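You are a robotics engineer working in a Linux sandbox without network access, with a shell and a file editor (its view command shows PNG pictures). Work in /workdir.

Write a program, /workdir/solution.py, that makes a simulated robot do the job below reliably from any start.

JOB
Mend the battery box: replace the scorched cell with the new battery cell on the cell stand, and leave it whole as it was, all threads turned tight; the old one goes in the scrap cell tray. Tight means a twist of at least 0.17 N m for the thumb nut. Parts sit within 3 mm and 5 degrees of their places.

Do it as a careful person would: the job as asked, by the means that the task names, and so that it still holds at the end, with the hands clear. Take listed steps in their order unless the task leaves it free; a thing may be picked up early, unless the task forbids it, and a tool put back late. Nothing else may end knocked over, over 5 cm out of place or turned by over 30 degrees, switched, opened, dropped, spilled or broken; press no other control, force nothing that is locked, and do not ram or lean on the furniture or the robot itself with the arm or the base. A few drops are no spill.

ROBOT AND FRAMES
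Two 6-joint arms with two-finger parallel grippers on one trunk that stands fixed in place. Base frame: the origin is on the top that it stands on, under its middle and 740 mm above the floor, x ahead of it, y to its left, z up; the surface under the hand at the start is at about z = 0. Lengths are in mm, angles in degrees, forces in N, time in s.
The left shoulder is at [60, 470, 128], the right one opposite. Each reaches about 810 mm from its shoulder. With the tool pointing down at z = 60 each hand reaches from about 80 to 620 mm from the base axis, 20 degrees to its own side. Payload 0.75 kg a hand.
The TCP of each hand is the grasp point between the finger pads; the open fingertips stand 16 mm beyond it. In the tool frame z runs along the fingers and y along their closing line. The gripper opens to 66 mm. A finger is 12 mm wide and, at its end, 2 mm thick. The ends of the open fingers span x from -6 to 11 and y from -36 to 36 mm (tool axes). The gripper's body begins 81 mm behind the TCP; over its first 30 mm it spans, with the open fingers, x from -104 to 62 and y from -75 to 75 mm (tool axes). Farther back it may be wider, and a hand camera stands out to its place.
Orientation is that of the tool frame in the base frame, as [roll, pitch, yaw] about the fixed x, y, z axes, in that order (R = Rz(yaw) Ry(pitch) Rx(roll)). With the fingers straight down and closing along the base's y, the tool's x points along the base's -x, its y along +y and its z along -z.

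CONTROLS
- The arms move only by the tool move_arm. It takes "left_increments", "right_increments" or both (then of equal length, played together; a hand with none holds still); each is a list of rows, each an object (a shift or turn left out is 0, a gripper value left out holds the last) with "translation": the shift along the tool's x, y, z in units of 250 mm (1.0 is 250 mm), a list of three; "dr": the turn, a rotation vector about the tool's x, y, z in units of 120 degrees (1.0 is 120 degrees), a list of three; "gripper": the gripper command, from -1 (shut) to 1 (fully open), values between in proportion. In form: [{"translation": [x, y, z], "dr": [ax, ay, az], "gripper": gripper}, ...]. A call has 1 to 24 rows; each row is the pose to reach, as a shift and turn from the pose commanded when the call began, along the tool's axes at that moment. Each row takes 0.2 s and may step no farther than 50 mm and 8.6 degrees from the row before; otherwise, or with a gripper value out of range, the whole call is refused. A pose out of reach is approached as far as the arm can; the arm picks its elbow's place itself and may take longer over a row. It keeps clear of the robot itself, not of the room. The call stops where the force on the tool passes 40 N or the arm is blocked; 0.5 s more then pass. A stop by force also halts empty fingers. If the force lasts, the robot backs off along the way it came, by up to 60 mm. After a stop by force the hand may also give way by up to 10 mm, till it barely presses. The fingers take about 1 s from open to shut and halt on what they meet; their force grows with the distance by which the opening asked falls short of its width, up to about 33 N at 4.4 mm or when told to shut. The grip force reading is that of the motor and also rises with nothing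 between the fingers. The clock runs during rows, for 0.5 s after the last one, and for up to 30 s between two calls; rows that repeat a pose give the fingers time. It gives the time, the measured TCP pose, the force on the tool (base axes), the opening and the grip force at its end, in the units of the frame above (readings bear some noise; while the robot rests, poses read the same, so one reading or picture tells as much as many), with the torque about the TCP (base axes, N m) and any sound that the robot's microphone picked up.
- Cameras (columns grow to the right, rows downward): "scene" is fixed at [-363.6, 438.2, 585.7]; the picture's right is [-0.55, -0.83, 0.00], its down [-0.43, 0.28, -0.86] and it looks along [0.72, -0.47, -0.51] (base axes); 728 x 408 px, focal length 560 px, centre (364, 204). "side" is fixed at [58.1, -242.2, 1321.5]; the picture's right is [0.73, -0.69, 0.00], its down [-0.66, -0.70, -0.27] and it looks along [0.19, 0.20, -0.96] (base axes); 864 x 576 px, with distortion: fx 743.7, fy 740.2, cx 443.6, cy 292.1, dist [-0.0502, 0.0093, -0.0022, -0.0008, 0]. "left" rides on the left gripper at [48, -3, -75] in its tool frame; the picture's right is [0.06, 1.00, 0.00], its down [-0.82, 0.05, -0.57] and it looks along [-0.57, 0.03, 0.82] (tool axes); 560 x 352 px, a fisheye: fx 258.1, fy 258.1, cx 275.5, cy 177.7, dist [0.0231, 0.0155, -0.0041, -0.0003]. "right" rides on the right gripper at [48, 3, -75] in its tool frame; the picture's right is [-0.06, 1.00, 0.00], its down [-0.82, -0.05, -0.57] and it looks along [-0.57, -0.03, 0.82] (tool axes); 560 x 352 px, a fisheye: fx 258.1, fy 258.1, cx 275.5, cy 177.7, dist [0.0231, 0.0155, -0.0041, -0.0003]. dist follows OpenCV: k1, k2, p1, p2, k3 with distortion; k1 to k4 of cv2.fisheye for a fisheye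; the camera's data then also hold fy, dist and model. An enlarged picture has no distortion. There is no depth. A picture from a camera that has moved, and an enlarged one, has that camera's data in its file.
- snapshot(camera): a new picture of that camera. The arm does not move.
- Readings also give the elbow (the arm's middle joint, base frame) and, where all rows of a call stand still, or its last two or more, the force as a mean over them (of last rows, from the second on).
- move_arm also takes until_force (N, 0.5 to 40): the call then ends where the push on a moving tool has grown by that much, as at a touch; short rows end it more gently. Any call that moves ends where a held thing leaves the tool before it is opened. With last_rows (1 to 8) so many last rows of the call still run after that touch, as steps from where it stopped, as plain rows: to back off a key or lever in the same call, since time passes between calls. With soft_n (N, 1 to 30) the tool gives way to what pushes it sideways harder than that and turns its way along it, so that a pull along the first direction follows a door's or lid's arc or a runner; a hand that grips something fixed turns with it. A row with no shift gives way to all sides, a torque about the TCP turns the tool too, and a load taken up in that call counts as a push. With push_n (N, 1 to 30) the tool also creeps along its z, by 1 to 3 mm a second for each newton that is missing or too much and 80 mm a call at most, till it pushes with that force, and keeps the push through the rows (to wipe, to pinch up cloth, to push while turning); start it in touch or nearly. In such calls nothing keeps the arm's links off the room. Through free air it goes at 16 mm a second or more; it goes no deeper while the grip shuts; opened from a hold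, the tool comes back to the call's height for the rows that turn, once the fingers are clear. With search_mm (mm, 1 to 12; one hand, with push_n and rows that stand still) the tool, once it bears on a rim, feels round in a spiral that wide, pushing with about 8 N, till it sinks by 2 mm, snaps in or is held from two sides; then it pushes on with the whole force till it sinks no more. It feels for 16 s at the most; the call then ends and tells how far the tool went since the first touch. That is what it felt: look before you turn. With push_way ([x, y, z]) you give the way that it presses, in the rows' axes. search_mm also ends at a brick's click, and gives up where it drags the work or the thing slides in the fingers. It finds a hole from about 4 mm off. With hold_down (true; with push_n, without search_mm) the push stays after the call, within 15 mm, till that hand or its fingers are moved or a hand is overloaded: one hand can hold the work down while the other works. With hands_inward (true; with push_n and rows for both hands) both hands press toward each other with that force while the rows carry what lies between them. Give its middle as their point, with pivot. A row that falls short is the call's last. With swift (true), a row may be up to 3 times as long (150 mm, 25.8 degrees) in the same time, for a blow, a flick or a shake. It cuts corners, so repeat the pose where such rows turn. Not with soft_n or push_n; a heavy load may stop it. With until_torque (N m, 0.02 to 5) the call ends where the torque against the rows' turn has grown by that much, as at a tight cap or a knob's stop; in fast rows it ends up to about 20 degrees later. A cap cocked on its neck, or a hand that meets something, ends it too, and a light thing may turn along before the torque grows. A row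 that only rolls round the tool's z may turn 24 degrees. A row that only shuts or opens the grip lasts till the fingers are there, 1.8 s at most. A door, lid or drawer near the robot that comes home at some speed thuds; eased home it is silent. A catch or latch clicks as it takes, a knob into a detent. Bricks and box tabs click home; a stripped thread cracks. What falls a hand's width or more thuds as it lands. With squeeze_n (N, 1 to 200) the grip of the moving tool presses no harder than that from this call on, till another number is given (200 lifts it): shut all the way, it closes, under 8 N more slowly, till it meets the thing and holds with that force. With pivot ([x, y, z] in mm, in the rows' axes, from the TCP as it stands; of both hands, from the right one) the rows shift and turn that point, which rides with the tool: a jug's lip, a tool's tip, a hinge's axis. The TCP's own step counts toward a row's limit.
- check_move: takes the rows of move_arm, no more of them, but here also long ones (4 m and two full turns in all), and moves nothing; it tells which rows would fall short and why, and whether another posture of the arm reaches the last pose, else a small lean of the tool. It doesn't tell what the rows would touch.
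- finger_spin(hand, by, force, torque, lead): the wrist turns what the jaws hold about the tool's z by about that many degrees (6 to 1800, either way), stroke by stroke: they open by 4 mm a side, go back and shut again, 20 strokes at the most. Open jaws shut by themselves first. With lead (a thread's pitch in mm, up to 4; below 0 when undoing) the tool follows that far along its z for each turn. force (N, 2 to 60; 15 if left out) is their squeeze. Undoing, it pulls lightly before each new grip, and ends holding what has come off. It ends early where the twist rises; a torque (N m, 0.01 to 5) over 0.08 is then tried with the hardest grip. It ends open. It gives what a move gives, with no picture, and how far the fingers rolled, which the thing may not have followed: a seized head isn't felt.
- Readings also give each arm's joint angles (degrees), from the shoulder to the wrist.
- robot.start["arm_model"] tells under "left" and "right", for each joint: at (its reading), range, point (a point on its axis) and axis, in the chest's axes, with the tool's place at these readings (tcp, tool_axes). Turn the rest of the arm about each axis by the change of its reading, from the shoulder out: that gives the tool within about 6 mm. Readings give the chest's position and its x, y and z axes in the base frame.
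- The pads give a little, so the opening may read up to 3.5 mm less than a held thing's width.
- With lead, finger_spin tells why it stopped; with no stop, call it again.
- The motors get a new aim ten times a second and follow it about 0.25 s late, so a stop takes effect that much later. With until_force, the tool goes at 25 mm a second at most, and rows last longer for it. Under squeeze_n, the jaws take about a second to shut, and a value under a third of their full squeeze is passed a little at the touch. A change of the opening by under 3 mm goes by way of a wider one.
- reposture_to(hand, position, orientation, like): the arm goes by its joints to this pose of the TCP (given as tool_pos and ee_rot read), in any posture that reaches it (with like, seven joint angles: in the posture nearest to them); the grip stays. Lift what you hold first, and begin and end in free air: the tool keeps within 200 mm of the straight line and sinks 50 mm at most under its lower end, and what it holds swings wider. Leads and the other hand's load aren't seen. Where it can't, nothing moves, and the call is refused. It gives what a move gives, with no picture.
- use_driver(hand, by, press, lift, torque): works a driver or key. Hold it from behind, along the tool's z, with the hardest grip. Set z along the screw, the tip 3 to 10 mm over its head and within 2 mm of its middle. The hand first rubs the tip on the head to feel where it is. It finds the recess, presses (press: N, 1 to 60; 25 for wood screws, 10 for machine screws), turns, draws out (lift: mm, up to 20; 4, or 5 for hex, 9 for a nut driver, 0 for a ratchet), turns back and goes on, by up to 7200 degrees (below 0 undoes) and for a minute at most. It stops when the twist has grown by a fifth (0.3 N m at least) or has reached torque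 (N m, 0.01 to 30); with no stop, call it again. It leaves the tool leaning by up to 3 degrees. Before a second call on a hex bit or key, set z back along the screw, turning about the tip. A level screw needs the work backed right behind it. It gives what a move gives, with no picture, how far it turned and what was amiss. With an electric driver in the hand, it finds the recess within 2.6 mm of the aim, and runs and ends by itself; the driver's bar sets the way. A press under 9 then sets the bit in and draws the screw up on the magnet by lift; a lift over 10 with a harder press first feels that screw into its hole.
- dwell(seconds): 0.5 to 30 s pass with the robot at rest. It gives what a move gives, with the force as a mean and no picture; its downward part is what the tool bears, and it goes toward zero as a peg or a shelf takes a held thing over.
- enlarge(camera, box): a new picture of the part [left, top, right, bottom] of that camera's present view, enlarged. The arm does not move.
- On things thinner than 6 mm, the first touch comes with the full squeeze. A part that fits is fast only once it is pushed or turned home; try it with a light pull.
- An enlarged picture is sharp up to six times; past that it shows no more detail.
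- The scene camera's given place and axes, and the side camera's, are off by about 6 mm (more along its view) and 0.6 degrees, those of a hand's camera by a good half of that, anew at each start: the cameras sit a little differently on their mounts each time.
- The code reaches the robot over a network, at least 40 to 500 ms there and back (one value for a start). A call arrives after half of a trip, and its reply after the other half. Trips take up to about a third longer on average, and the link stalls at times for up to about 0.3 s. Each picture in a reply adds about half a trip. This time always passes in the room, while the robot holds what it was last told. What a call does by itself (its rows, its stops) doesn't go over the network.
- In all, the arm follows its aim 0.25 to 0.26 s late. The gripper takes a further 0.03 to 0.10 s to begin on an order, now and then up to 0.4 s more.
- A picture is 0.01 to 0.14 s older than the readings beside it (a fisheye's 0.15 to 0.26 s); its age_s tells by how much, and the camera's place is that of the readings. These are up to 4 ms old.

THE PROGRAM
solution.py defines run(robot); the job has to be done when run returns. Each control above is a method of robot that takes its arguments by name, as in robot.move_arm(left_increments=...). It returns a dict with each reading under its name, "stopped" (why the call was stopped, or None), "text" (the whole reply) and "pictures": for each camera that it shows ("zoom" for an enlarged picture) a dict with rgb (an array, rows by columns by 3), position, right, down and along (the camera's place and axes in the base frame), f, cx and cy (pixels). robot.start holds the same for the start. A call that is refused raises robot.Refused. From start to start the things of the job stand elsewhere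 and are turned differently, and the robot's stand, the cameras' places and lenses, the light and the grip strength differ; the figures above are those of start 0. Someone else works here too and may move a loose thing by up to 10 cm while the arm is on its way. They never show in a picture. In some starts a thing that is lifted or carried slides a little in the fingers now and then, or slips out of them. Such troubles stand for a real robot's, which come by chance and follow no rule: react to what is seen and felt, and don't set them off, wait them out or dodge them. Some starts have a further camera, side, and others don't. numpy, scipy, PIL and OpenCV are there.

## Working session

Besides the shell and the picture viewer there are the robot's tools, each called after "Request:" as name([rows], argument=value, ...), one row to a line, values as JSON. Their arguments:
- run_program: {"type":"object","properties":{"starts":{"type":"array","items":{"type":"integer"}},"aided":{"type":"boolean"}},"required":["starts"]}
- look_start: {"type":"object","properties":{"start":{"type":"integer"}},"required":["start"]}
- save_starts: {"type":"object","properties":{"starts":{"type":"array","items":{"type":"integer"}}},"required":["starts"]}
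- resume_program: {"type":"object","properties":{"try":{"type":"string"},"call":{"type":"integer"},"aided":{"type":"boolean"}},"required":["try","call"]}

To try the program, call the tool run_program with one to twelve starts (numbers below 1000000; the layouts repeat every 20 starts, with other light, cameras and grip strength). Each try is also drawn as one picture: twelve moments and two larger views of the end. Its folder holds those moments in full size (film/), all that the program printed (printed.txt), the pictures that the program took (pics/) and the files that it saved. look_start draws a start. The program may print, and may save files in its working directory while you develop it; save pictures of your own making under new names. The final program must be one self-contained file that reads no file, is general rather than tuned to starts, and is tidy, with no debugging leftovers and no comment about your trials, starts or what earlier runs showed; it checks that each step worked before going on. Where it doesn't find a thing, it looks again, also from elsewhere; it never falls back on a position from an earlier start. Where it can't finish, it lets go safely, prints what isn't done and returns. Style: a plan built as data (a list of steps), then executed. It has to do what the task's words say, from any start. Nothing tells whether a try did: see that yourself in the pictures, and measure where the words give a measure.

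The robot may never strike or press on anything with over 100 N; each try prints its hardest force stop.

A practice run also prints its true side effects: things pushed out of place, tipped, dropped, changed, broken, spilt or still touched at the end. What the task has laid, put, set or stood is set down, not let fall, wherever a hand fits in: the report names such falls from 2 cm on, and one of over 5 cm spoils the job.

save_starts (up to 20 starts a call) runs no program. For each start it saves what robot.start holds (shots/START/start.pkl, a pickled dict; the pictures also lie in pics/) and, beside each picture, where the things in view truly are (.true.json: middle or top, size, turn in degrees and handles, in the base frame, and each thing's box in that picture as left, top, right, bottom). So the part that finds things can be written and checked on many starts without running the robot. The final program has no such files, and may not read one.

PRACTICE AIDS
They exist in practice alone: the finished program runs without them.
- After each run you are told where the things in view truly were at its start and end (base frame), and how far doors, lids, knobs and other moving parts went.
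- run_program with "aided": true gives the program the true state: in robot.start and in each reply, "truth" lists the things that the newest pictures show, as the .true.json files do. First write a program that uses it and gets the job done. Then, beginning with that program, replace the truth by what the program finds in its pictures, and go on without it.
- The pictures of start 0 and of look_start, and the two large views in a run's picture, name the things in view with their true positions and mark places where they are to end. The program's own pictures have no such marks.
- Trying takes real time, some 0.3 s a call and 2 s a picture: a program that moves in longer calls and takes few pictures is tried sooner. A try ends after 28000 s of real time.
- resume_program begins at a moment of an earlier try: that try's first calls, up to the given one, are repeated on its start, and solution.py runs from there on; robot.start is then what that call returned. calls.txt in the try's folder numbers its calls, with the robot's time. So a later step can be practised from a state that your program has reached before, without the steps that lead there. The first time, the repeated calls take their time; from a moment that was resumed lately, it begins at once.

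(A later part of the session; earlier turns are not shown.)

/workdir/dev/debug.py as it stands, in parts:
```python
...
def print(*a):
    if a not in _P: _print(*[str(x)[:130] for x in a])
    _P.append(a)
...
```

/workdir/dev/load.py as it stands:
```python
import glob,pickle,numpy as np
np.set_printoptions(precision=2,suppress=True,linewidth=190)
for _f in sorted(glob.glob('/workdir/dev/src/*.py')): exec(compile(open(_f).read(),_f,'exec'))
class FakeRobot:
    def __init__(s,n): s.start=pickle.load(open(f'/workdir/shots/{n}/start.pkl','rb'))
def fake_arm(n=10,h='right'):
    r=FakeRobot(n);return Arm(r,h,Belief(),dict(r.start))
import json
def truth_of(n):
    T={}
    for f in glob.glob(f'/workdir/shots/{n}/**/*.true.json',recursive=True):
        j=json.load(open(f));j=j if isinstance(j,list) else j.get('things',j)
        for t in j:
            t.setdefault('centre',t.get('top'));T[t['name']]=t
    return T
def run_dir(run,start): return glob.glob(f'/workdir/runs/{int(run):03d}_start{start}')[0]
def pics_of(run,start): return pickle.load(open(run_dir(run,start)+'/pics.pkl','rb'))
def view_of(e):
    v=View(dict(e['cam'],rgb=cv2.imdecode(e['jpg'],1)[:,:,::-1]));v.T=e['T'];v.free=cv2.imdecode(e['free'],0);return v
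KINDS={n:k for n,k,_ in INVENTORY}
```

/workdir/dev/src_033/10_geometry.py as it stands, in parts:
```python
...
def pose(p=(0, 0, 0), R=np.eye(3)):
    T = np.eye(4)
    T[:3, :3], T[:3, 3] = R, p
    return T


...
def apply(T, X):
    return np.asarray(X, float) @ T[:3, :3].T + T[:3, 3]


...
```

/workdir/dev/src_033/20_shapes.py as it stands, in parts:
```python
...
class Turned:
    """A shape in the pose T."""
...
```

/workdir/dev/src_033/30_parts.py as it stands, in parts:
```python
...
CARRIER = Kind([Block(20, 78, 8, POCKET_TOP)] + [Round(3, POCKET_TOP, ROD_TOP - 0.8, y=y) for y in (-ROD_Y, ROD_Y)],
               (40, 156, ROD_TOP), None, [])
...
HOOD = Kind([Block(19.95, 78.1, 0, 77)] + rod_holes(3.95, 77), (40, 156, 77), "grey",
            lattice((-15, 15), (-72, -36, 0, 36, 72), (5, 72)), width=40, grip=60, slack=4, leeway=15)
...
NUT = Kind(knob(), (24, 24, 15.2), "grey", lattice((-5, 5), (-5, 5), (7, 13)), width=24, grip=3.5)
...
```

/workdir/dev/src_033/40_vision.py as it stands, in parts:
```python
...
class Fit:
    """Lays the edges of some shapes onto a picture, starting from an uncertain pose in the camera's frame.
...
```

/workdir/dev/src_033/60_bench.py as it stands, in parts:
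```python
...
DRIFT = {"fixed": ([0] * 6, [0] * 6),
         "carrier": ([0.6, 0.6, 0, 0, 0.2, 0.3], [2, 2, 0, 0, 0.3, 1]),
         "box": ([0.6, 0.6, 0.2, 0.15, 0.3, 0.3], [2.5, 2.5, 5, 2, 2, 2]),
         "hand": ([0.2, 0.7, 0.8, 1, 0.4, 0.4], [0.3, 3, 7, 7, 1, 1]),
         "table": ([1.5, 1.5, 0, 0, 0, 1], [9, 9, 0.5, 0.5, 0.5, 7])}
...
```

View /workdir/v/a.png

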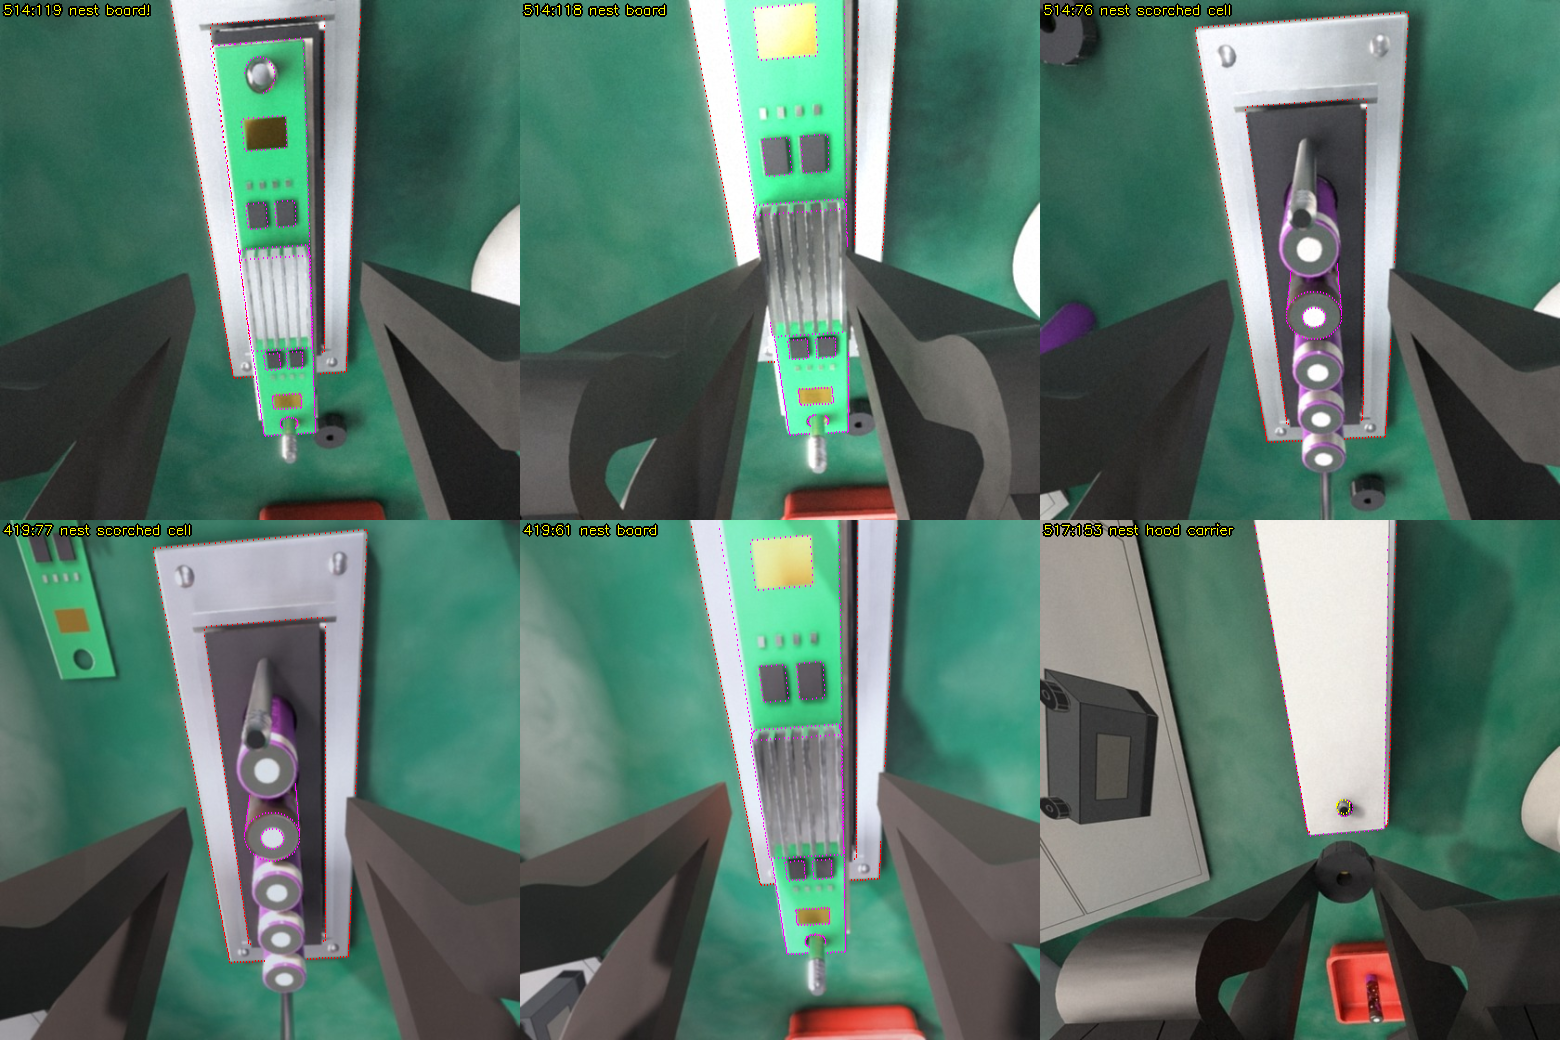

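```bash
cd /workdir/dev; cat > t46.py <<'E'
from load import *
import collections
R=collections.defaultdict(list)
def two(v,shapes,c,scr):
    A=np.diag(np.square(DRIFT['carrier'][1])-np.square(DRIFT['carrier'][0]))
    n=Fit(v,shapes,c['start'],c['covs'][0],scr);f=Fit(v,shapes,c['start'],c['covs'][0]+A,scr)
    return (f if n.support<.81 and min(f.support,.88)>n.support+.07 else n),f
HO=[Turned(s,pose((0,0,24))) for s in HOOD.shapes]
for d in sorted(glob.glob('/workdir/runs/03[123]_start*')):
    P=pickle.load(open(d+'/pics.pkl','rb'))
    for i,e in enumerate(P):
        if 'hood carrier' not in e['tag']: continue
        nx=[(x,c) for x in P[i+1:i+5] for c in x.get('cases',[]) if 'nut' in c['name'] and c['place']=='box']
        v=view_of(e);c=e['cases'][-1];scr=[(KINDS[n].shapes,T) for n,T in c['screens'] if n!='hood']
        if nx:
            x,cn=nx[0];N=(x['T']@Fit(view_of(x),NUT.shapes,cn['start'],cn['covs'][-1],[(KINDS[n].shapes,T) for n,T in cn['screens']]).T);N=apply(N,(0,0,12));y=66 if 'left' in cn['name'] else -66
        else: N=np.full(3,np.nan);y=66
        for k,sh,sc in(('rod',CARRIER.shapes,scr+[(HO,c['start'])]),('hood',HO,scr),('both',HO+CARRIER.shapes,scr)):
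            for kk,f in zip((k,k+' far'),two(v,sh,c,sc)): R[kk].append((*(apply(v.T@f.T,(0,y,111))-N)[:2],f.support,y))
for k,r in R.items():
    r=np.array(r);print('%-9s'%k,len(r),'mean',np.nanmean(r[r[:,3]>0,:2],0),np.nanmean(r[r[:,3]<0,:2],0),'sd',np.nanstd(r[:,:2],0),'max',np.nanmax(abs(r[:,:2]),0),'support',np.sort(r[:,2])[[0,1,2,len(r)//2]])
E
python3 t46.py; which setsid nice nohup timeout
```

```text
rod       74 mean [-0.1  -0.05] [-0.39 -0.3 ] sd [0.58 0.58] max [1.84 1.51] support [0.44 0.46 0.48 0.66]
rod far   74 mean [-0.11  0.1 ] [-0.46 -0.85] sd [0.63 0.97] max [1.84 3.29] support [0.46 0.49 0.49 0.66]
hood      74 mean [0.14 0.09] [-0.09  0.34] sd [0.58 0.82] max [1.64 1.75] support [0.58 0.58 0.6  0.89]
hood far  74 mean [0.06 0.12] [-0.08  0.34] sd [0.57 0.85] max [1.55 2.  ] support [0.58 0.58 0.65 0.89]
both      74 mean [0.13 0.07] [-0.1   0.34] sd [0.57 0.82] max [1.55 1.82] support [0.54 0.61 0.61 0.84]
both far  74 mean [-0.06  0.1 ] [-0.09  0.34] sd [0.62 0.84] max [1.82 1.99] support [0.55 0.63 0.64 0.84]
/bin/nice
/bin/nohup
/bin/timeoutwhich: no setsid in (/usr/local/sbin:/usr/local/bin:/usr/sbin:/usr/bin:/sbin:/bin)
```

```bash
cd /workdir/dev; wc -l src/*; cat src/70_skills.py
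```

```text
  109 src/10_geometry.py
  103 src/20_shapes.py
  113 src/30_parts.py
  248 src/40_vision.py
  256 src/50_arm.py
  114 src/55_relief.py
  267 src/60_bench.py
  359 src/70_skills.py
  226 src/80_plan.py
 1795 total
# ---------------------------------------------------------------- picking and placing

STEP_BACK = pose((23.5, 0, 0))          # from a grip to where the hand's camera has all of the part in view
Hold = namedtuple("Hold", "overlap rank strain arm T grip")


def plain_grip(arm, kind, offset=FINGERTIPS[0]):
    """The tool's pose in the frame of a part that it grips, with the part's middle at the tool's x = offset."""
    heading = 90 if kind.lean else 90 * arm.side
    return pointing_down((0, 0, kind.grip), heading, kind.lean) @ pose((-offset, 0, -FINGERTIPS[2]))


def reaches(arm, G, lift):
    """Whether the hand gets to G and above it, clear of its shoulder and the pole, and with its wrist well bent."""
    distance, bearing, swivel = arm.polar(G @ pose((0, 0, -HAND / 2)))
    postures = (arm.solve(pose((*8 * rot_z(bearing)[:2, 0], dz)) @ G) for dz in (0, lift))
    return (abs(swivel) < 150 and distance > min(140 + abs(swivel), 180) - max(G[2, 3] - 20, 0) / 3
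            and (G[0, 3] > 0 or arm.side * G[1, 3] < 0)
            and all(q is not None and q[4] > 28 and abs(q[3]) < 75 for q in postures))


def reaches_seat(bench, arm, thing):
    G = bench.seat_of(thing) @ plain_grip(arm, thing.kind.upright)
    return reaches(arm, G, ROD_TOP + HEADROOM - thing.seat[2, 3])


def holds(arm, kind, T, relief, grips=None, any_turn=False):
    """Ways to hold a part at T with one of these grips, the roomiest first. A round part counts as turned any way."""
    grips, wider, found = grips or [plain_grip(arm, kind)], relief.furnished([], 10), []
    for (rank, grip), turn in product(enumerate(grips), range(0, 360, 20 if kind.round or any_turn else 360)):
        G = T @ flat(0, 0, turn) @ grip
        if all(reaches(arm, G @ back, kind.height - kind.grip + 32) for back in (pose(), STEP_BACK)):
            hand = apply(G, hand_bulk(kind.least_gape))
            overlap = np.maximum(relief.at(hand) - hand[:, 2], 0).sum()
            strain = abs(arm.polar(G)[2]) / 50 - min(wider.clearance(apply(G, hand_bulk(kind.gape))), 10)
            found.append(Hold(overlap, rank, strain, arm, T @ flat(0, 0, turn), grip))
    return sorted(found, key=lambda hold: hold[:3])


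def glide(arm, G, heights):
    """Goes in stages to these heights over G; tells whether the way was free."""
    for height in heights:
        arm.move(raised(G, height), pace=max(3, abs(arm.tool[2, 3] - G[2, 3] - height) / 5))
        if arm.tool[2, 3] > G[2, 3] + height + 5 and arm.push > 6:
            arm.relax()
            arm.forget_command()
            return False
    return True


def press(arm, G, heights):
    """Goes down in stages until the hand bears on something; tells whether it does."""
    free = arm.push
    for height in heights:
        arm.move(raised(G, height), pace=3, touching=True)
        lag = arm.tool[2, 3] - G[2, 3] - height
        if lag > 3.5 or lag > 0.6 and arm.push > free + 4:
            return True
    return False


def settle(arm, G):
    """Goes down the last millimetres in small steps, as the joints stick and slip, and stays there."""
    for _ in range(10):
        gap = arm.tool[2, 3] - G[2, 3]
        if gap < 0.7 or arm.push > 12:
            break
        arm.sink(max(0.6, gap / 3))
    arm.relax()


def hover(bench, arm, thing, grip):
    """Brings the open hand over the thing, so that its camera has it in plain view."""
    kind = thing.kind
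    bench.use(arm)
    bench.travel(arm, raised(thing.T @ grip @ STEP_BACK, kind.height - kind.grip + 30), kind.gape)


def straddle(bench, arm, thing, grip):
    """Brings the open fingers round the thing."""
    kind = thing.kind
    above, slack = kind.height - kind.grip + 20, np.array([1.5 if kind.round else 3, 1.5, kind.slack])
    hover(bench, arm, thing, grip)
    bench.expect(arm, thing)
    if thing.place != "box" and bench.standing(10, [thing]).clearance(apply(thing.T @ grip, hand_bulk(kind.gape))) < 0:
        arm.grip(kind.least_gape)
    for extra in (0, 0.2, 0.4, 0.8):
        if glide(arm, thing.T @ grip, (above, 14, 8, 3.5)):
            settle(arm, thing.T @ grip)
        bench.expect(arm, thing)
        if (abs(inv(thing.T @ grip) @ arm.tool)[:3, 3] < slack + extra).all():
            return
        above = 20
    raise Trouble(f"the hand does not come to rest at the {thing.name}")


def take_hold(bench, arm, thing):
    arm.grip(0)
    if abs(arm.opening + 1.3 - thing.kind.width) > 1.5:
        arm.grip(thing.kind.gape)
        raise Trouble(f"the grip on the {thing.name} has the wrong width")
    held = inv(arm.tool) @ thing.T
    held[1, 3] = 0
    if thing.kind.lean:
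        righted = thing.kind.lies[thing.kind.lies.index(thing.kind) - 1]
        held, thing.kind, thing.awry = held @ thing.kind.frame @ inv(righted.frame), righted, True
    bench.note(thing, "hand", held, [0.5, 1, 1, 1, 1, 1], arm)


def let_go(bench, arm, place, T, sigma):
    thing = arm.held
    arm.relax()
    bench.note(thing, place, T, sigma)
    arm.grip(thing.kind.gape)
    arm.move(raised(arm.tool, T[2, 3] + thing.kind.height + 22 - apply(arm.tool, FINGERTIPS)[2]), pace=8)


def sees_held(bench, arm, *others):
    return any(bench.look(arm, *others, arm.held, margin=margin) for margin in (1.25, 1.8))


def look_in_hand(bench, arm, *others):
    if not sees_held(bench, arm, *others):
        arm.held.awry = True
        raise Trouble(f"the {arm.held.name} is not seen as it was gripped")


def pick_up(bench, thing, arms):
    """Takes a thing off the table, with one of these hands if it can. Each miss calls for another grip."""
    kind, relief = thing.kind, bench.standing(0, [thing])
    if not kind.grip:
        raise Trouble(f"the {thing.name} lies upside down")
    ways = [hold for arm in bench.arms for hold in
            holds(arm, kind, thing.T, relief, [skew @ plain_grip(arm, kind) for skew in [pose(), *kind.skews()]])]
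    if not ways:
        raise Trouble(f"no hand reaches the {thing.name}")
    ways.sort(key=lambda way: ((way.overlap + 20) * (1 + (way.rank > 0) + 2 * (way.arm not in arms)),
                               way.rank, way.arm.polar(thing.T)[0]))
    hold = ways[thing.misses % len(ways)]
    if hold.overlap or hold.rank or thing.misses:
        bench.relief.make_room([thing])
    thing.misses += 1
    bench.note(thing, thing.place, hold.T, [2, 2, 0.1, 0.1, 0.1, 1])
    straddle(bench, hold.arm, thing, hold.grip)
    take_hold(bench, hold.arm, thing)
    thing.awry |= hold.rank > 0
    hold.arm.move(raised(hold.arm.tool, 20), pace=6)
    look_in_hand(bench, hold.arm)


def take_out(bench, thing, arms):
    able = [arm for arm in bench.arms if reaches_seat(bench, arm, thing)]
    if not able:
        raise Trouble(f"no hand reaches the {thing.name}")
    arm = min(able, key=lambda a: (a not in arms, a.polar(thing.T)[0]))
    (unscrew if thing.kind is NUT else draw_out)(bench, arm, thing)


def draw_out(bench, arm, thing):
    """Lifts a part off the rods or out of its pocket, and gives way if it jams."""
    straddle(bench, arm, thing, plain_grip(arm, thing.kind))
    gap = max(thing.T[2, 3] - bench.seat_of(thing)[2, 3], 0)
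    take_hold(bench, arm, thing)
    G = bench.seat_of(thing) @ inv(thing.T) if gap > 4 else raised(arm.tool, -gap)
    for height in np.arange(gap + 4, thing.entry + 14, 7):
        arm.move(raised(G, height), pace=3, touching=True)
        if G[2, 3] + height - arm.tool[2, 3] > 5 and arm.push < -8:
            press(arm, G, np.arange(arm.tool[2, 3] - G[2, 3], -5, -4))
            let_go(bench, arm, "box", bench.seat_of(thing), DRIFT["box"][1])
            raise Trouble(f"the {thing.name} jams")
    arm.move(raised(G, ROD_TOP + HEADROOM - thing.seat[2, 3]), pace=8)
    look_in_hand(bench, arm)


def free_spot(bench, arm, taker):
    """Where on the bare table the arm can leave its part for the taker: near the box but out of the way of the work."""
    kind, grip, arms = arm.held.kind, inv(arm.held.T), {arm, taker}
    tight, snug, wide = (bench.standing(margin) for margin in (0, 10, 20))
    places = lattice(np.arange(-160, 520, 10), np.arange(-660, 661, 10), [0])
    spans = {a: norm(places[:, :2] - a.shoulder[:2]) for a in bench.arms}
    cost = {NUT: 2, HOOD: 0.2}.get(kind, 0.8) * norm(places - bench.nest.T[:3, 3])
    cost += sum(np.interp(spans[a], (210, 280, 480, 560), (200, 0, 80, 220)) for a in arms)
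    cost += sum(np.maximum(640 - spans[a], 0) for a in bench.arms if a not in arms)
    cost += sum(6 * np.maximum(70 + kind.half[1] - norm(places - t.T[:3, 3]), 0)
                for t in bench.things.values() if t.place == "table" and t.kind is NEW_CELL)
    options, rated, cramped = [], [], []
    for turn in [0] if kind.round else range(-180, 180, 30):
        foot = apply(flat(0, 0, turn), kind.bulk(12)[::2])
        bare = (snug.at(places[:, None] + foot).max(1) == 0) & np.all([abs(spans[a] - 385) < 175 for a in arms], 0)
        options += [(cost[i] + 0.4 * abs(turn), *places[i, :2], turn) for i in np.flatnonzero(bare)]
    options.sort()
    for cost, x, y, turn in options[:250] + options[250::5]:
        if len(rated) > 30 or any(total < cost + 150 or norm(T[:2, 3] - (x, y)) < 50 for total, T in rated):
            continue
        both = holds(arm, kind, flat(x, y, turn), tight, [grip])[:1] + holds(taker, kind, flat(x, y, turn), tight)[:1]
        hands = [apply(hold.T @ hold.grip, hand_bulk(kind.gape)) for hold in both]
        if len(both) == 2 and all(snug.clearance(hand) > 0 and wide.clearance(hand) > -20 for hand in hands):
            rated.append((cost + 0.3 * bench.route(arm, raised(both[0].T, CARRY_HEIGHT) @ grip)[0], both[0].T))
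        elif len(both) == 2 and all(tight.clearance(hand) > 0 for hand in hands):
            cramped.append((-min(map(snug.clearance, hands)), both[0].T))
    if not rated + cramped:
        raise Trouble(f"there is no room on the table for the {arm.held.name}")
    return min(rated or cramped, key=lambda r: r[0])[1]


def set_down(bench, arm, spot, place="table"):
    """Lowers the held part till it bears; by feel alone if it is not seen how it sits in the fingers."""
    thing = arm.held
    bench.travel(arm, raised(spot, 30) @ inv(thing.T))
    seen = sees_held(bench, arm)
    G, heights = spot @ inv(thing.T), (22, 15, 9) if seen else (26,)
    bears = not glide(arm, G, heights) or press(arm, G, np.arange(heights[-1] - 4.5, -14, -2.5))
    if not bears or seen and thing.world[2, 3] > spot[2, 3] + 6:
        bench.relief.stand(apply(spot, thing.kind.bulk() * (1, 1, 0.2)))
        raise Trouble(f"the {thing.name} does not meet the {place} where it should")
    let_go(bench, arm, place, flat(*thing.world[:2, 3], yaw_of(thing.world), spot[2, 3]), [2, 2, 0.1, 0.1, 0.1, 1])
    bench.expect(arm, thing)


def park(bench, arm, taker=None):
    set_down(bench, arm, free_spot(bench, arm, taker or arm))


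def bring(bench, thing, arms, neatly=False):
    """Gets the thing into one of these hands, by way of the table if it takes another hand or grip."""
    if not arms:
        raise Trouble(f"no hand reaches the place for the {thing.name}")
    for _ in range(10):
        if thing.holder in arms and not (neatly and thing.awry):
            return thing.holder
        if thing.holder:
            park(bench, thing.holder, thing.holder if thing.holder in arms else arms[0])
        elif thing.place:
            (take_out if thing.place == "box" else pick_up)(bench, thing, arms)
        else:
            bench.find(thing)
    raise Trouble(f"no good grip on the {thing.name} is to be had")


def sight_rods(bench, arm, thing):
    """Holds the part aside, so that one picture shows both it and where it has to go."""
    over = at_height(bench.seat_of(thing), ROD_TOP + HEADROOM + 4) @ inv(thing.T)
    aside = (-22 * (thing.kind is NUT), 0, 0) if thing.kind.round else (35, 3.5 * thing.kind.half[0] * arm.side, 0)
    bench.travel(arm, over @ pose(aside))
    look_in_hand(bench, arm)
    if not bench.look(arm, bench.nest, *[bench.things["hood"]] * (thing.kind is NUT), bench.carrier, margin=1.05):
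        raise Trouble("the carrier is not seen in its nest")
    arm.move(at_height(bench.seat_of(thing), ROD_TOP + HEADROOM + 4) @ inv(thing.T), pace=12)


def rock(bench, arm, G):
    """Works a part that has caught on the rods to and fro under a light push, and presses on toward G."""
    height = arm.tool[2, 3] - G[2, 3] - 2.5
    for sway in (1.5, -1.5, 0):
        arm.move(pose(sway * bench.carrier.T[:3, 1]) @ raised(G, height), pace=0.7, touching=True)
    arm.relax()
    press(arm, G, np.r_[np.arange(height - 1.5, 0, -5), -2, -5, -8])


def insert(bench, arm, thing):
    """Lowers a held part to its seat; where it catches on the way, it is eased off and tried a little aside."""
    gap = entry = thing.entry
    sight_rods(bench, arm, thing)
    glide(arm, bench.seat_of(thing) @ inv(thing.T), [entry + 21, entry + 15])
    look_in_hand(bench, arm, bench.nest)
    for aside in np.array([(0, 0), (0, 0), (0, -1), (0, 1), (-1, 0), (1, 0), (0, 0)]):
        G = flat(*aside * (1.3 if gap > entry - 3 else 0.8), 0) @ bench.seat_of(thing) @ inv(thing.T)
        if norm(G[:2, 3] - arm.tool[:2, 3]) > 6:
            break
        glide(arm, G, gap + np.array([9, 5.5, 2.5]))
        press(arm, G, np.r_[np.arange(gap - 1.5, 0, -5), -2, -5, -8])
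        if not thing.kind.round and 5 < arm.tool[2, 3] - G[2, 3] < entry - 4:
            rock(bench, arm, G)
        look_in_hand(bench, arm, bench.nest)
        gap = thing.world[2, 3] - bench.seat_of(thing)[2, 3]
        if gap < min(0.62 * entry, 5):
            return let_go(bench, arm, "box", bench.seat_of(thing), DRIFT["box"][0])
    raise Trouble(f"the {thing.name} does not go in")


def sits(bench, thing, height=None):
    """Whether a part of the box is seen in its place."""
    seat = bench.seat_of(thing) if height is None else at_height(bench.seat_of(thing), height)
    arm = min(bench.arms, key=lambda a: (not reaches_seat(bench, a, thing), norm(a.tool[:3, 3] - seat[:3, 3])))
    hover(bench, arm, thing, plain_grip(arm, thing.kind))
    if not bench.look(arm, bench.nest, thing):
        return False
    miss = inv(seat) @ thing.T
    return norm(miss[:2, 3]) < 3 and miss[2, 3] < 3.5 and tilt_of(miss) < (5 if thing.kind.round else 8)


# ---------------------------------------------------------------- the thumb nuts

STROKE, NUT_GAPE = 234.0, 34.0
TIGHT, TIGHT_ENOUGH = 0.27, 0.21        # N m: the twist aimed at, and the least accepted where the fingers slip


def regrip(arm, swivel):
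    """Lets go of the nut, turns the hand to this angle from the middle of its range, and grips again."""
    arm.roll(swivel - arm.side * arm.command[5], jaws=(NUT_GAPE, 0))
    if abs(arm.opening + 1 - NUT.width) > 2:
        arm.grip(NUT.gape)
        raise Trouble("the fingers have missed the nut")


def unscrew(bench, arm, nut):
    hood = bench.things["hood"]
    straddle(bench, arm, nut, plain_grip(arm, NUT, 0))
    swivel = arm.side * arm.command[5]
    turns = (bench.seat_of(nut)[2, 3] - nut.T[2, 3]) / THREAD_PITCH
    for stroke in range(int(np.ceil((max(turns, 0.5) + 0.7) * 360 / STROKE))):
        regrip(arm, STROKE / 2)
        arm.roll(-STROKE, lead=THREAD_PITCH * (stroke * STROKE < turns * 360))
    regrip(arm, swivel + 60)
    arm.roll(-60)
    bench.note(nut, "box", bench.seat_of(nut))
    take_hold(bench, arm, nut)
    G = arm.tool
    glide(arm, G, (4, 8))
    if not bench.look(arm, hood) or apply(hood.T @ inv(hood.seat), nut.seat[:3, 3])[2] > nut.seat[2, 3] + 2.5:
        press(arm, G, (4, 0, -3))
        let_go(bench, arm, "box", nut.world, DRIFT["box"][1])
        raise Trouble(f"the {nut.name} has not come off")
    glide(arm, G, [25])
    look_in_hand(bench, arm)


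def run_down(bench, arm, nut):
    """Spins the nut down till it bears on the hood, the last turn slowly."""
    straddle(bench, arm, nut, plain_grip(arm, NUT, 0))
    turns = (nut.T[2, 3] - HOOD_TOP) / THREAD_PITCH
    while turns > -2.5:
        regrip(arm, -STROKE / 2)
        turns -= STROKE / 360
        if arm.roll(STROKE, 23.5 if turns > 0.8 else 11.2, THREAD_PITCH * (turns > 0), until_torque=0.08):
            arm.roll(-arm.side * arm.command[5], jaws=(NUT.gape, None))
            return bench.note(nut, "box", at_height(bench.seat_of(nut), HOOD_TOP), [0.6, 0.6, 1.5, 0.2, 0.2, 0])
    arm.grip(NUT.gape)
    raise Trouble(f"the {nut.name} does not run down")


def twist_tight(bench, arm, nut):
    """Turns on in small steps until the wrist's torque, less its friction, shows the nut tight."""
    straddle(bench, arm, nut, plain_grip(arm, NUT, 2.5))
    arm.roll(-30)
    idle = []
    for _ in range(6):
        arm.roll(3)
        idle.append(arm.torque)
    regrip(arm, arm.side * arm.command[5])
    twists = [0, 0]
    while sorted(twists)[-2] < TIGHT and len(twists) < 16 and arm.opening > NUT.width - 2:
        arm.roll(1 if twists[-1] > TIGHT else 3)
        twists.append(arm.torque - np.median(idle))
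    arm.grip(NUT.gape)
    arm.move(raised(arm.tool, 35), pace=8)
    return sorted(twists)[-2] >= TIGHT_ENOUGH
```

```bash
cd /workdir/dev; cat src/60_bench.py; cat mk.sh
```

```text
# ---------------------------------------------------------------- the bench: where things are

# How far a thing may have shifted between two looks, by its name or else its place: as a rule and at worst.
DRIFT = {"fixed": ([0] * 6, [0] * 6),
         "carrier": ([0.6, 0.6, 0, 0, 0.2, 0.3], [2, 2, 0, 0, 0.3, 1]),
         "box": ([0.6, 0.6, 0.2, 0.15, 0.3, 0.3], [2.5, 2.5, 5, 2, 2, 2]),
         "hand": ([0.2, 0.7, 0.8, 1, 0.4, 0.4], [0.3, 3, 7, 7, 1, 1]),
         "table": ([1.5, 1.5, 0, 0, 0, 1], [9, 9, 0.5, 0.5, 0.5, 7])}
DRIFT["tray"] = DRIFT["table"]
RISES = {"hand": np.arange(-12, 5, 2.0)}       # heights to which it may have slid
PERCH_TILTS = (0, 0), (-7, 0), (7, 0), (0, -9), (0, 9)      # of a part that has dropped onto the rods
EDGE_DOUBT = 0.12       # how far light and blur shift a part's outline


class Thing:
    """A part with its pose T: in the tool frame while a hand holds it, else in the base frame."""

    def __init__(self, name, kind, belief, seat=None):
        self.name, self.kind, self.seat = name, kind, seat
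        self.T, self.place, self.holder = None, None, None
        self.awry = False       # held so that it has to be set down and gripped anew before it can go in
        self.misses = 0         # tries made in vain where it is now
        belief.add(self, np.zeros(6))

    @property
    def world(self):
        return self.holder.tool @ self.T if self.holder else self.T

    @property
    def entry(self):
        """How far above its seat it meets the rods or the rim of its pocket."""
        if self.kind.upright in (NEW_CELL, OLD_CELL):
            return POCKET_TOP - self.seat[2, 3]
        return ROD_TOP - (HOOD_TOP - 3 if self.kind is HOOD else self.seat[2, 3])

    def nudge(self, dx):
        if self.place:
            self.T = self.T @ twist(dx)

    def spread(self, sigma):
        """A covariance for its pose, from sigmas about its grip if it is held, else along its axes set level."""
        level = pose(R=self.T[:3, :3].T @ rot_z(yaw_of(self.T)))
        A = adjoint(pose(apply(inv(self.T), FINGERTIPS)) if self.holder else level) * sigma
        return A @ A.T


class Bench:
    """Both arms, the things, and the ways of seeing them."""

    def __init__(self, robot):
        self.robot, self.belief, self.relief = robot, Belief(), Relief()
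        readings = dict(robot.start)
        self.arms = [Arm(robot, name, self.belief, readings) for name in ("right", "left")]
        self.things = {name: Thing(name, kind, self.belief, seat) for name, kind, seat in INVENTORY}
        self.nest, self.carrier = self.things["nest"], self.things["carrier"]
        self.overviews = []

    def note(self, thing, place, T=None, sigma=np.zeros(6), holder=None):
        """Takes it that the thing is at a new place; at None, it has to be looked for."""
        if thing.holder:
            thing.T, thing.holder.held, thing.awry = thing.world, None, False
        thing.misses *= place == thing.place
        thing.place, thing.holder, thing.T = place, holder, thing.T if T is None else T
        if holder:
            holder.held = thing
        self.belief.reset(thing, thing.spread(sigma))

    def seat_of(self, thing):
        return self.carrier.T @ thing.seat

    def standing(self, margin, but=()):
        things = [t for t in self.things.values() if t.place and not t.holder and t not in but]
        return self.relief.furnished(things, margin)

    def route(self, arm, goal, opening=None):
        bulk = hand_bulk(max(arm.opening, opening or 0))
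        if arm.held:
            bulk = np.vstack([bulk, apply(arm.held.T, arm.held.kind.bulk())])
        return route(arm, goal, bulk, self.standing(0))

    def travel(self, arm, goal, opening=None):
        opening = None if arm.held else opening
        _, way = self.route(arm, goal, opening)
        if way[0][2, 3] > arm.tool[2, 3] + 4:
            arm.move(way[0], pace=20)
        arm.move(*way[1:], pace=17 if arm.held else 35, opening=opening)
        if way[-1][2, 3] > goal[2, 3] + 1:
            arm.move(goal, pace=20)

    # -- measuring

    def sighting(self, arm, T, holder=None):
        """The pose T in the arm's camera, and how that depends on the arms' errors."""
        def seen(errors):
            camera = arm.true(arm.q, errors[arm]) @ arm.eye(errors[arm])
            return inv(camera) @ (holder.true(holder.q, errors[holder]) @ T if holder else T)

        errors = {a: a.errors for a in self.arms}
        Z, H = seen(errors), np.zeros((6, len(self.belief.cov)))
        for a in {arm, holder or arm}:
            nudges = 0.01 * np.eye(len(ARM_SIGMA))
            H[:, a.slot] = np.transpose([100 * untwist(inv(Z) @ seen({**errors, a: a.errors + d})) for d in nudges])
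        return Z, H

    def screens(self, view, but):
        return [(t.kind.shapes, inv(view.T) @ t.world) for t in self.things.values() if t.place and t is not but]

    def measure(self, arm, thing, view):
        """Looks for the thing about where it should be; what is seen corrects its pose and the arm's errors."""
        view.T = arm.tool @ arm.eye()
        Z, H = self.sighting(arm, thing.T, thing.holder)
        H[:, thing.slot] = np.eye(6)
        screens, drifts = self.screens(view, thing), [*map(thing.spread, DRIFT.get(thing.name, DRIFT[thing.place]))]
        doubt = H @ self.belief.cov @ H.T
        near = far = Fit(view, thing.kind.shapes, Z, doubt + drifts[0], screens)
        if near.support < 0.81:
            far = Fit(view, thing.kind.shapes, Z, doubt + drifts[1], screens, rises=RISES.get(thing.place, ()))
        sunk = thing.place == "box" and thing.T[2, 3] + far.shift[2] < min(thing.seat[2, 3], HOOD_TOP) - 1.5
        shifted = not sunk and min(far.support * min(far.count / (near.count + 1), 1), 0.88) > near.support + 0.07
        fit = far if shifted else near
        strayed = thing.place == "table" and not thing.kind.round and (shifted or fit.endwise < 0.38)
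        if strayed or fit.support < (0.5 if thing.kind in FAINT else 0.6):
            return False
        self.belief.loosen(thing, drifts[int(shifted)])
        self.belief.absorb(H, fit, EDGE_DOUBT / thing.kind.half[0])
        return True

    def look(self, arm, *things, margin=1.25):
        """Measures the things in one picture; tells whether the last one was seen."""
        points = np.vstack([apply(inv(arm.tool) @ t.world, t.kind.bulk(8, 40)) for t in things])
        view = arm.picture(points, margin)
        return [self.measure(arm, thing, view) for thing in things][-1]

    def expect(self, arm, thing):
        """Looks at a thing that no hand holds; if it isn't there, it counts as lost."""
        if not self.look(arm, *[self.nest] * (thing.place == "box"), thing):
            thing.misses += 1
            if thing.place != "box" or thing.misses > 1 and thing is not self.carrier:
                self.note(thing, None)
            raise Trouble(f"the {thing.name} is not seen where it should be")

    def sight_fingers(self, arm):
        """Finds how the camera sits on the hand."""
        for opening in (30, 60):
            arm.grip(opening)
            edges = finger_edges(arm.opening)
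            view = arm.picture(outline(edges, None, 5)[0], 1.4)
            view.free[:] = 1
            Z, H = self.sighting(arm, np.eye(4), arm)
            fit = Fit(view, edges, Z, H @ self.belief.cov @ H.T, step=2)
            if fit.support < 0.7:
                raise Trouble(f"the {arm.name} fingers are not seen")
            self.belief.absorb(H, fit)

    # -- searching

    def overview(self, arm):
        self.overviews.append((arm, arm.snapshot(), arm.q))

    def overview_pictures(self):
        for arm, view, q in self.overviews:
            view.T = arm.true(q) @ arm.eye()
        return [view for _, view, _ in self.overviews]

    def nearest_arm(self, T):
        return min(self.arms, key=lambda arm: arm.polar(T)[0])

    def face(self, arm, T, height, aside=0.0):
        """Brings the hand's camera to look down on a place, from as near as there is room."""
        self.use(arm)
        (distance, bearing, _), relief = arm.polar(T), self.standing(40)
        for back in range(0, 400, 20):
            span = max(distance - height / 4 - back, 180)
            goal = arm.from_polar(span, bearing + aside, -3 * aside, height + back / 2)
            if arm.solve(raised(goal, 20)) is not None and relief.clearance(apply(goal, hand_bulk(66))) > HEADROOM:
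                return self.travel(arm, goal, 66)

    def find(self, thing):
        """Looks for a loose thing: round its last place, then from other sides, then all over the table."""
        tried = []
        if thing.T is not None:
            last = flat(*thing.T[:2, 3], 0)
            arm = self.nearest_arm(last)
            for height, aside in ((200, 0), (240, 12), (240, -12)):
                self.face(arm, last, height, aside)
                view = arm.picture(apply(inv(arm.tool) @ last, lattice((-160, 160), (-160, 160), [0])), 1)
                if self.find_in(thing, [view], last[:2, 3], 170, tried):
                    return
        for arm in self.arms:
            for station in arm.stations[::-1]:
                self.use(arm)
                self.travel(arm, station, 66)
                if self.find_in(thing, [arm.snapshot()], *WORK_AREA, tried):
                    return
        raise Trouble(f"the {thing.name} is nowhere to be seen")

    def candidates(self, thing, views, centre, radius):
        """What in these views might be the thing, on the rods or lying any way: merit, kind and pose, best first."""
        def rated(kind, view, T, sigma, pivot=pose()):
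            A = adjoint(pivot) * sigma
            fit = Fit(view, kind.shapes, inv(view.T) @ T, A @ A.T, self.screens(view, thing))
            merit = min(fit.support, fit.endwise + 0.25) * (0.5 + 0.5 * min(fit.likeness(kind) / 0.85, 1))
            return merit * (fit.count > 30) - 0.04 * (tilt_of(T) > 3), kind, view.T @ fit.T

        found = []
        if thing.seat is not None and abs(self.seat_of(thing)[:2, 3] - centre).max() < radius:
            kind, top = thing.kind.upright, pose((0, 0, thing.kind.upright.height))
            for view, z, tilt in product(views, np.arange(0, thing.entry + 4, 6), PERCH_TILTS):
                T = self.seat_of(thing) @ top @ twist((0, 0, z, *tilt, 0)) @ inv(top)
                found.append(rated(kind, view, T, [2, 2, 3, 3, 4, 2], top))
        others = [t for t in self.things.values() if t.place in ("table", "fixed", "box") and t.kind is not TRAY]
        taken = Relief(self.relief.heights * (self.relief.heights > 20) * (thing.T is not None)).furnished(others, 0)
        for view, other in product(views, others):
            X = apply(inv(view.T) @ other.T, other.kind.bulk(-3, 200))
            if X[:, 2].min() > 10:
                view.cover(X)
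        for kind in thing.kind.lies:
            for rest in kind.rests():
                shift, turn = 3 + kind.half[0] / 10, 5 + 100 / kind.half[1]
                sigma = [4, 5, 6, 4, 8, 5] if rest[2, 3] else [shift, shift, 3, 1, 1, turn]
                hits = [(*hit, view) for view in views for hit in search(kind, view, centre, radius, rest, taken)]
                hits.sort(key=lambda hit: -hit[0])
                fits = [rated(kind, view, T, sigma) for _, T, view in hits[:6 + len(views)]]
                found += [fit for fit in fits if np.mean(taken.at(apply(fit[2], kind.bulk())) > 0) < 0.75]
        return sorted(found, key=lambda f: -f[0])

    def find_in(self, thing, views, centre, radius, tried):
        """Takes a close look at the likeliest few places in these views that have not been tried yet."""
        limit = len(tried) + 3
        for merit, kind, T in self.candidates(thing, views, centre, radius):
            if merit > 0.3 and len(tried) < limit and all(norm(T[:2, 3] - place) > 25 for place in tried):
                tried.append(T[:2, 3])
                if self.identify(thing, kind, T):
                    return True
        return False

    def identify(self, thing, kind, T):
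        """Notes the thing if it is seen about T from near by."""
        arm, last = self.nearest_arm(T), thing.T
        for aside in (0, 10, -10):
            self.face(arm, T, 70 + kind.height + kind.half[1], aside)
            view = arm.picture(apply(inv(arm.tool) @ T, kind.bulk(35, 200)), 1)
            merit, kind, T = next(iter(self.candidates(thing, [view], T[:2, 3], 28)), (0, kind, T))
            if not 0.5 < merit < 0.7:
                break
        if merit < 0.7:
            return False
        thing.kind = kind
        if last is not None and T[:3, 0] @ last[:3, 0] < 0 and kind is kind.upright:
            T = T @ flat(0, 0, 180)
        if thing.seat is not None and norm(apply(inv(self.seat_of(thing)) @ T, (0, 0, kind.height))[:2]) < 12:
            self.note(thing, "box", T, DRIFT["box"][1])
        elif tilt_of(T) > 6 or view.probe("green", apply(inv(view.T) @ T, kind.ring(9)))[1].mean() < 0.2:
            self.note(thing, "table", T, [4, 4, 3, 3, 3, 4])
        else:
            self.note(thing, "table", flat(*T[:2, 3], yaw_of(T)), [4, 4, 0.1, 0.1, 0.1, 4])
        if not self.look(arm, thing):
            self.note(thing, None, last)
        return bool(thing.place)

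    def use(self, arm):
        """Takes the other hand out of this one's way."""
        for other in self.arms:
            if other is not arm and norm(other.tool[:3, 3] - other.home[:3, 3]) > 60:
                self.travel(other, other.home)


#!/bin/bash
# mk.sh [extra python line]  -> debug build ; mk.sh final -> clean build
cd /workdir
if [ "$1" = final ]; then cat dev/src/*.py > solution.py; else (cat dev/src/*.py dev/debug.py; echo "$1") > solution.py; fi
python3 -c "import ast;ast.parse(open('solution.py').read());exec(open('solution.py').read())" && wc -l solution.py
```

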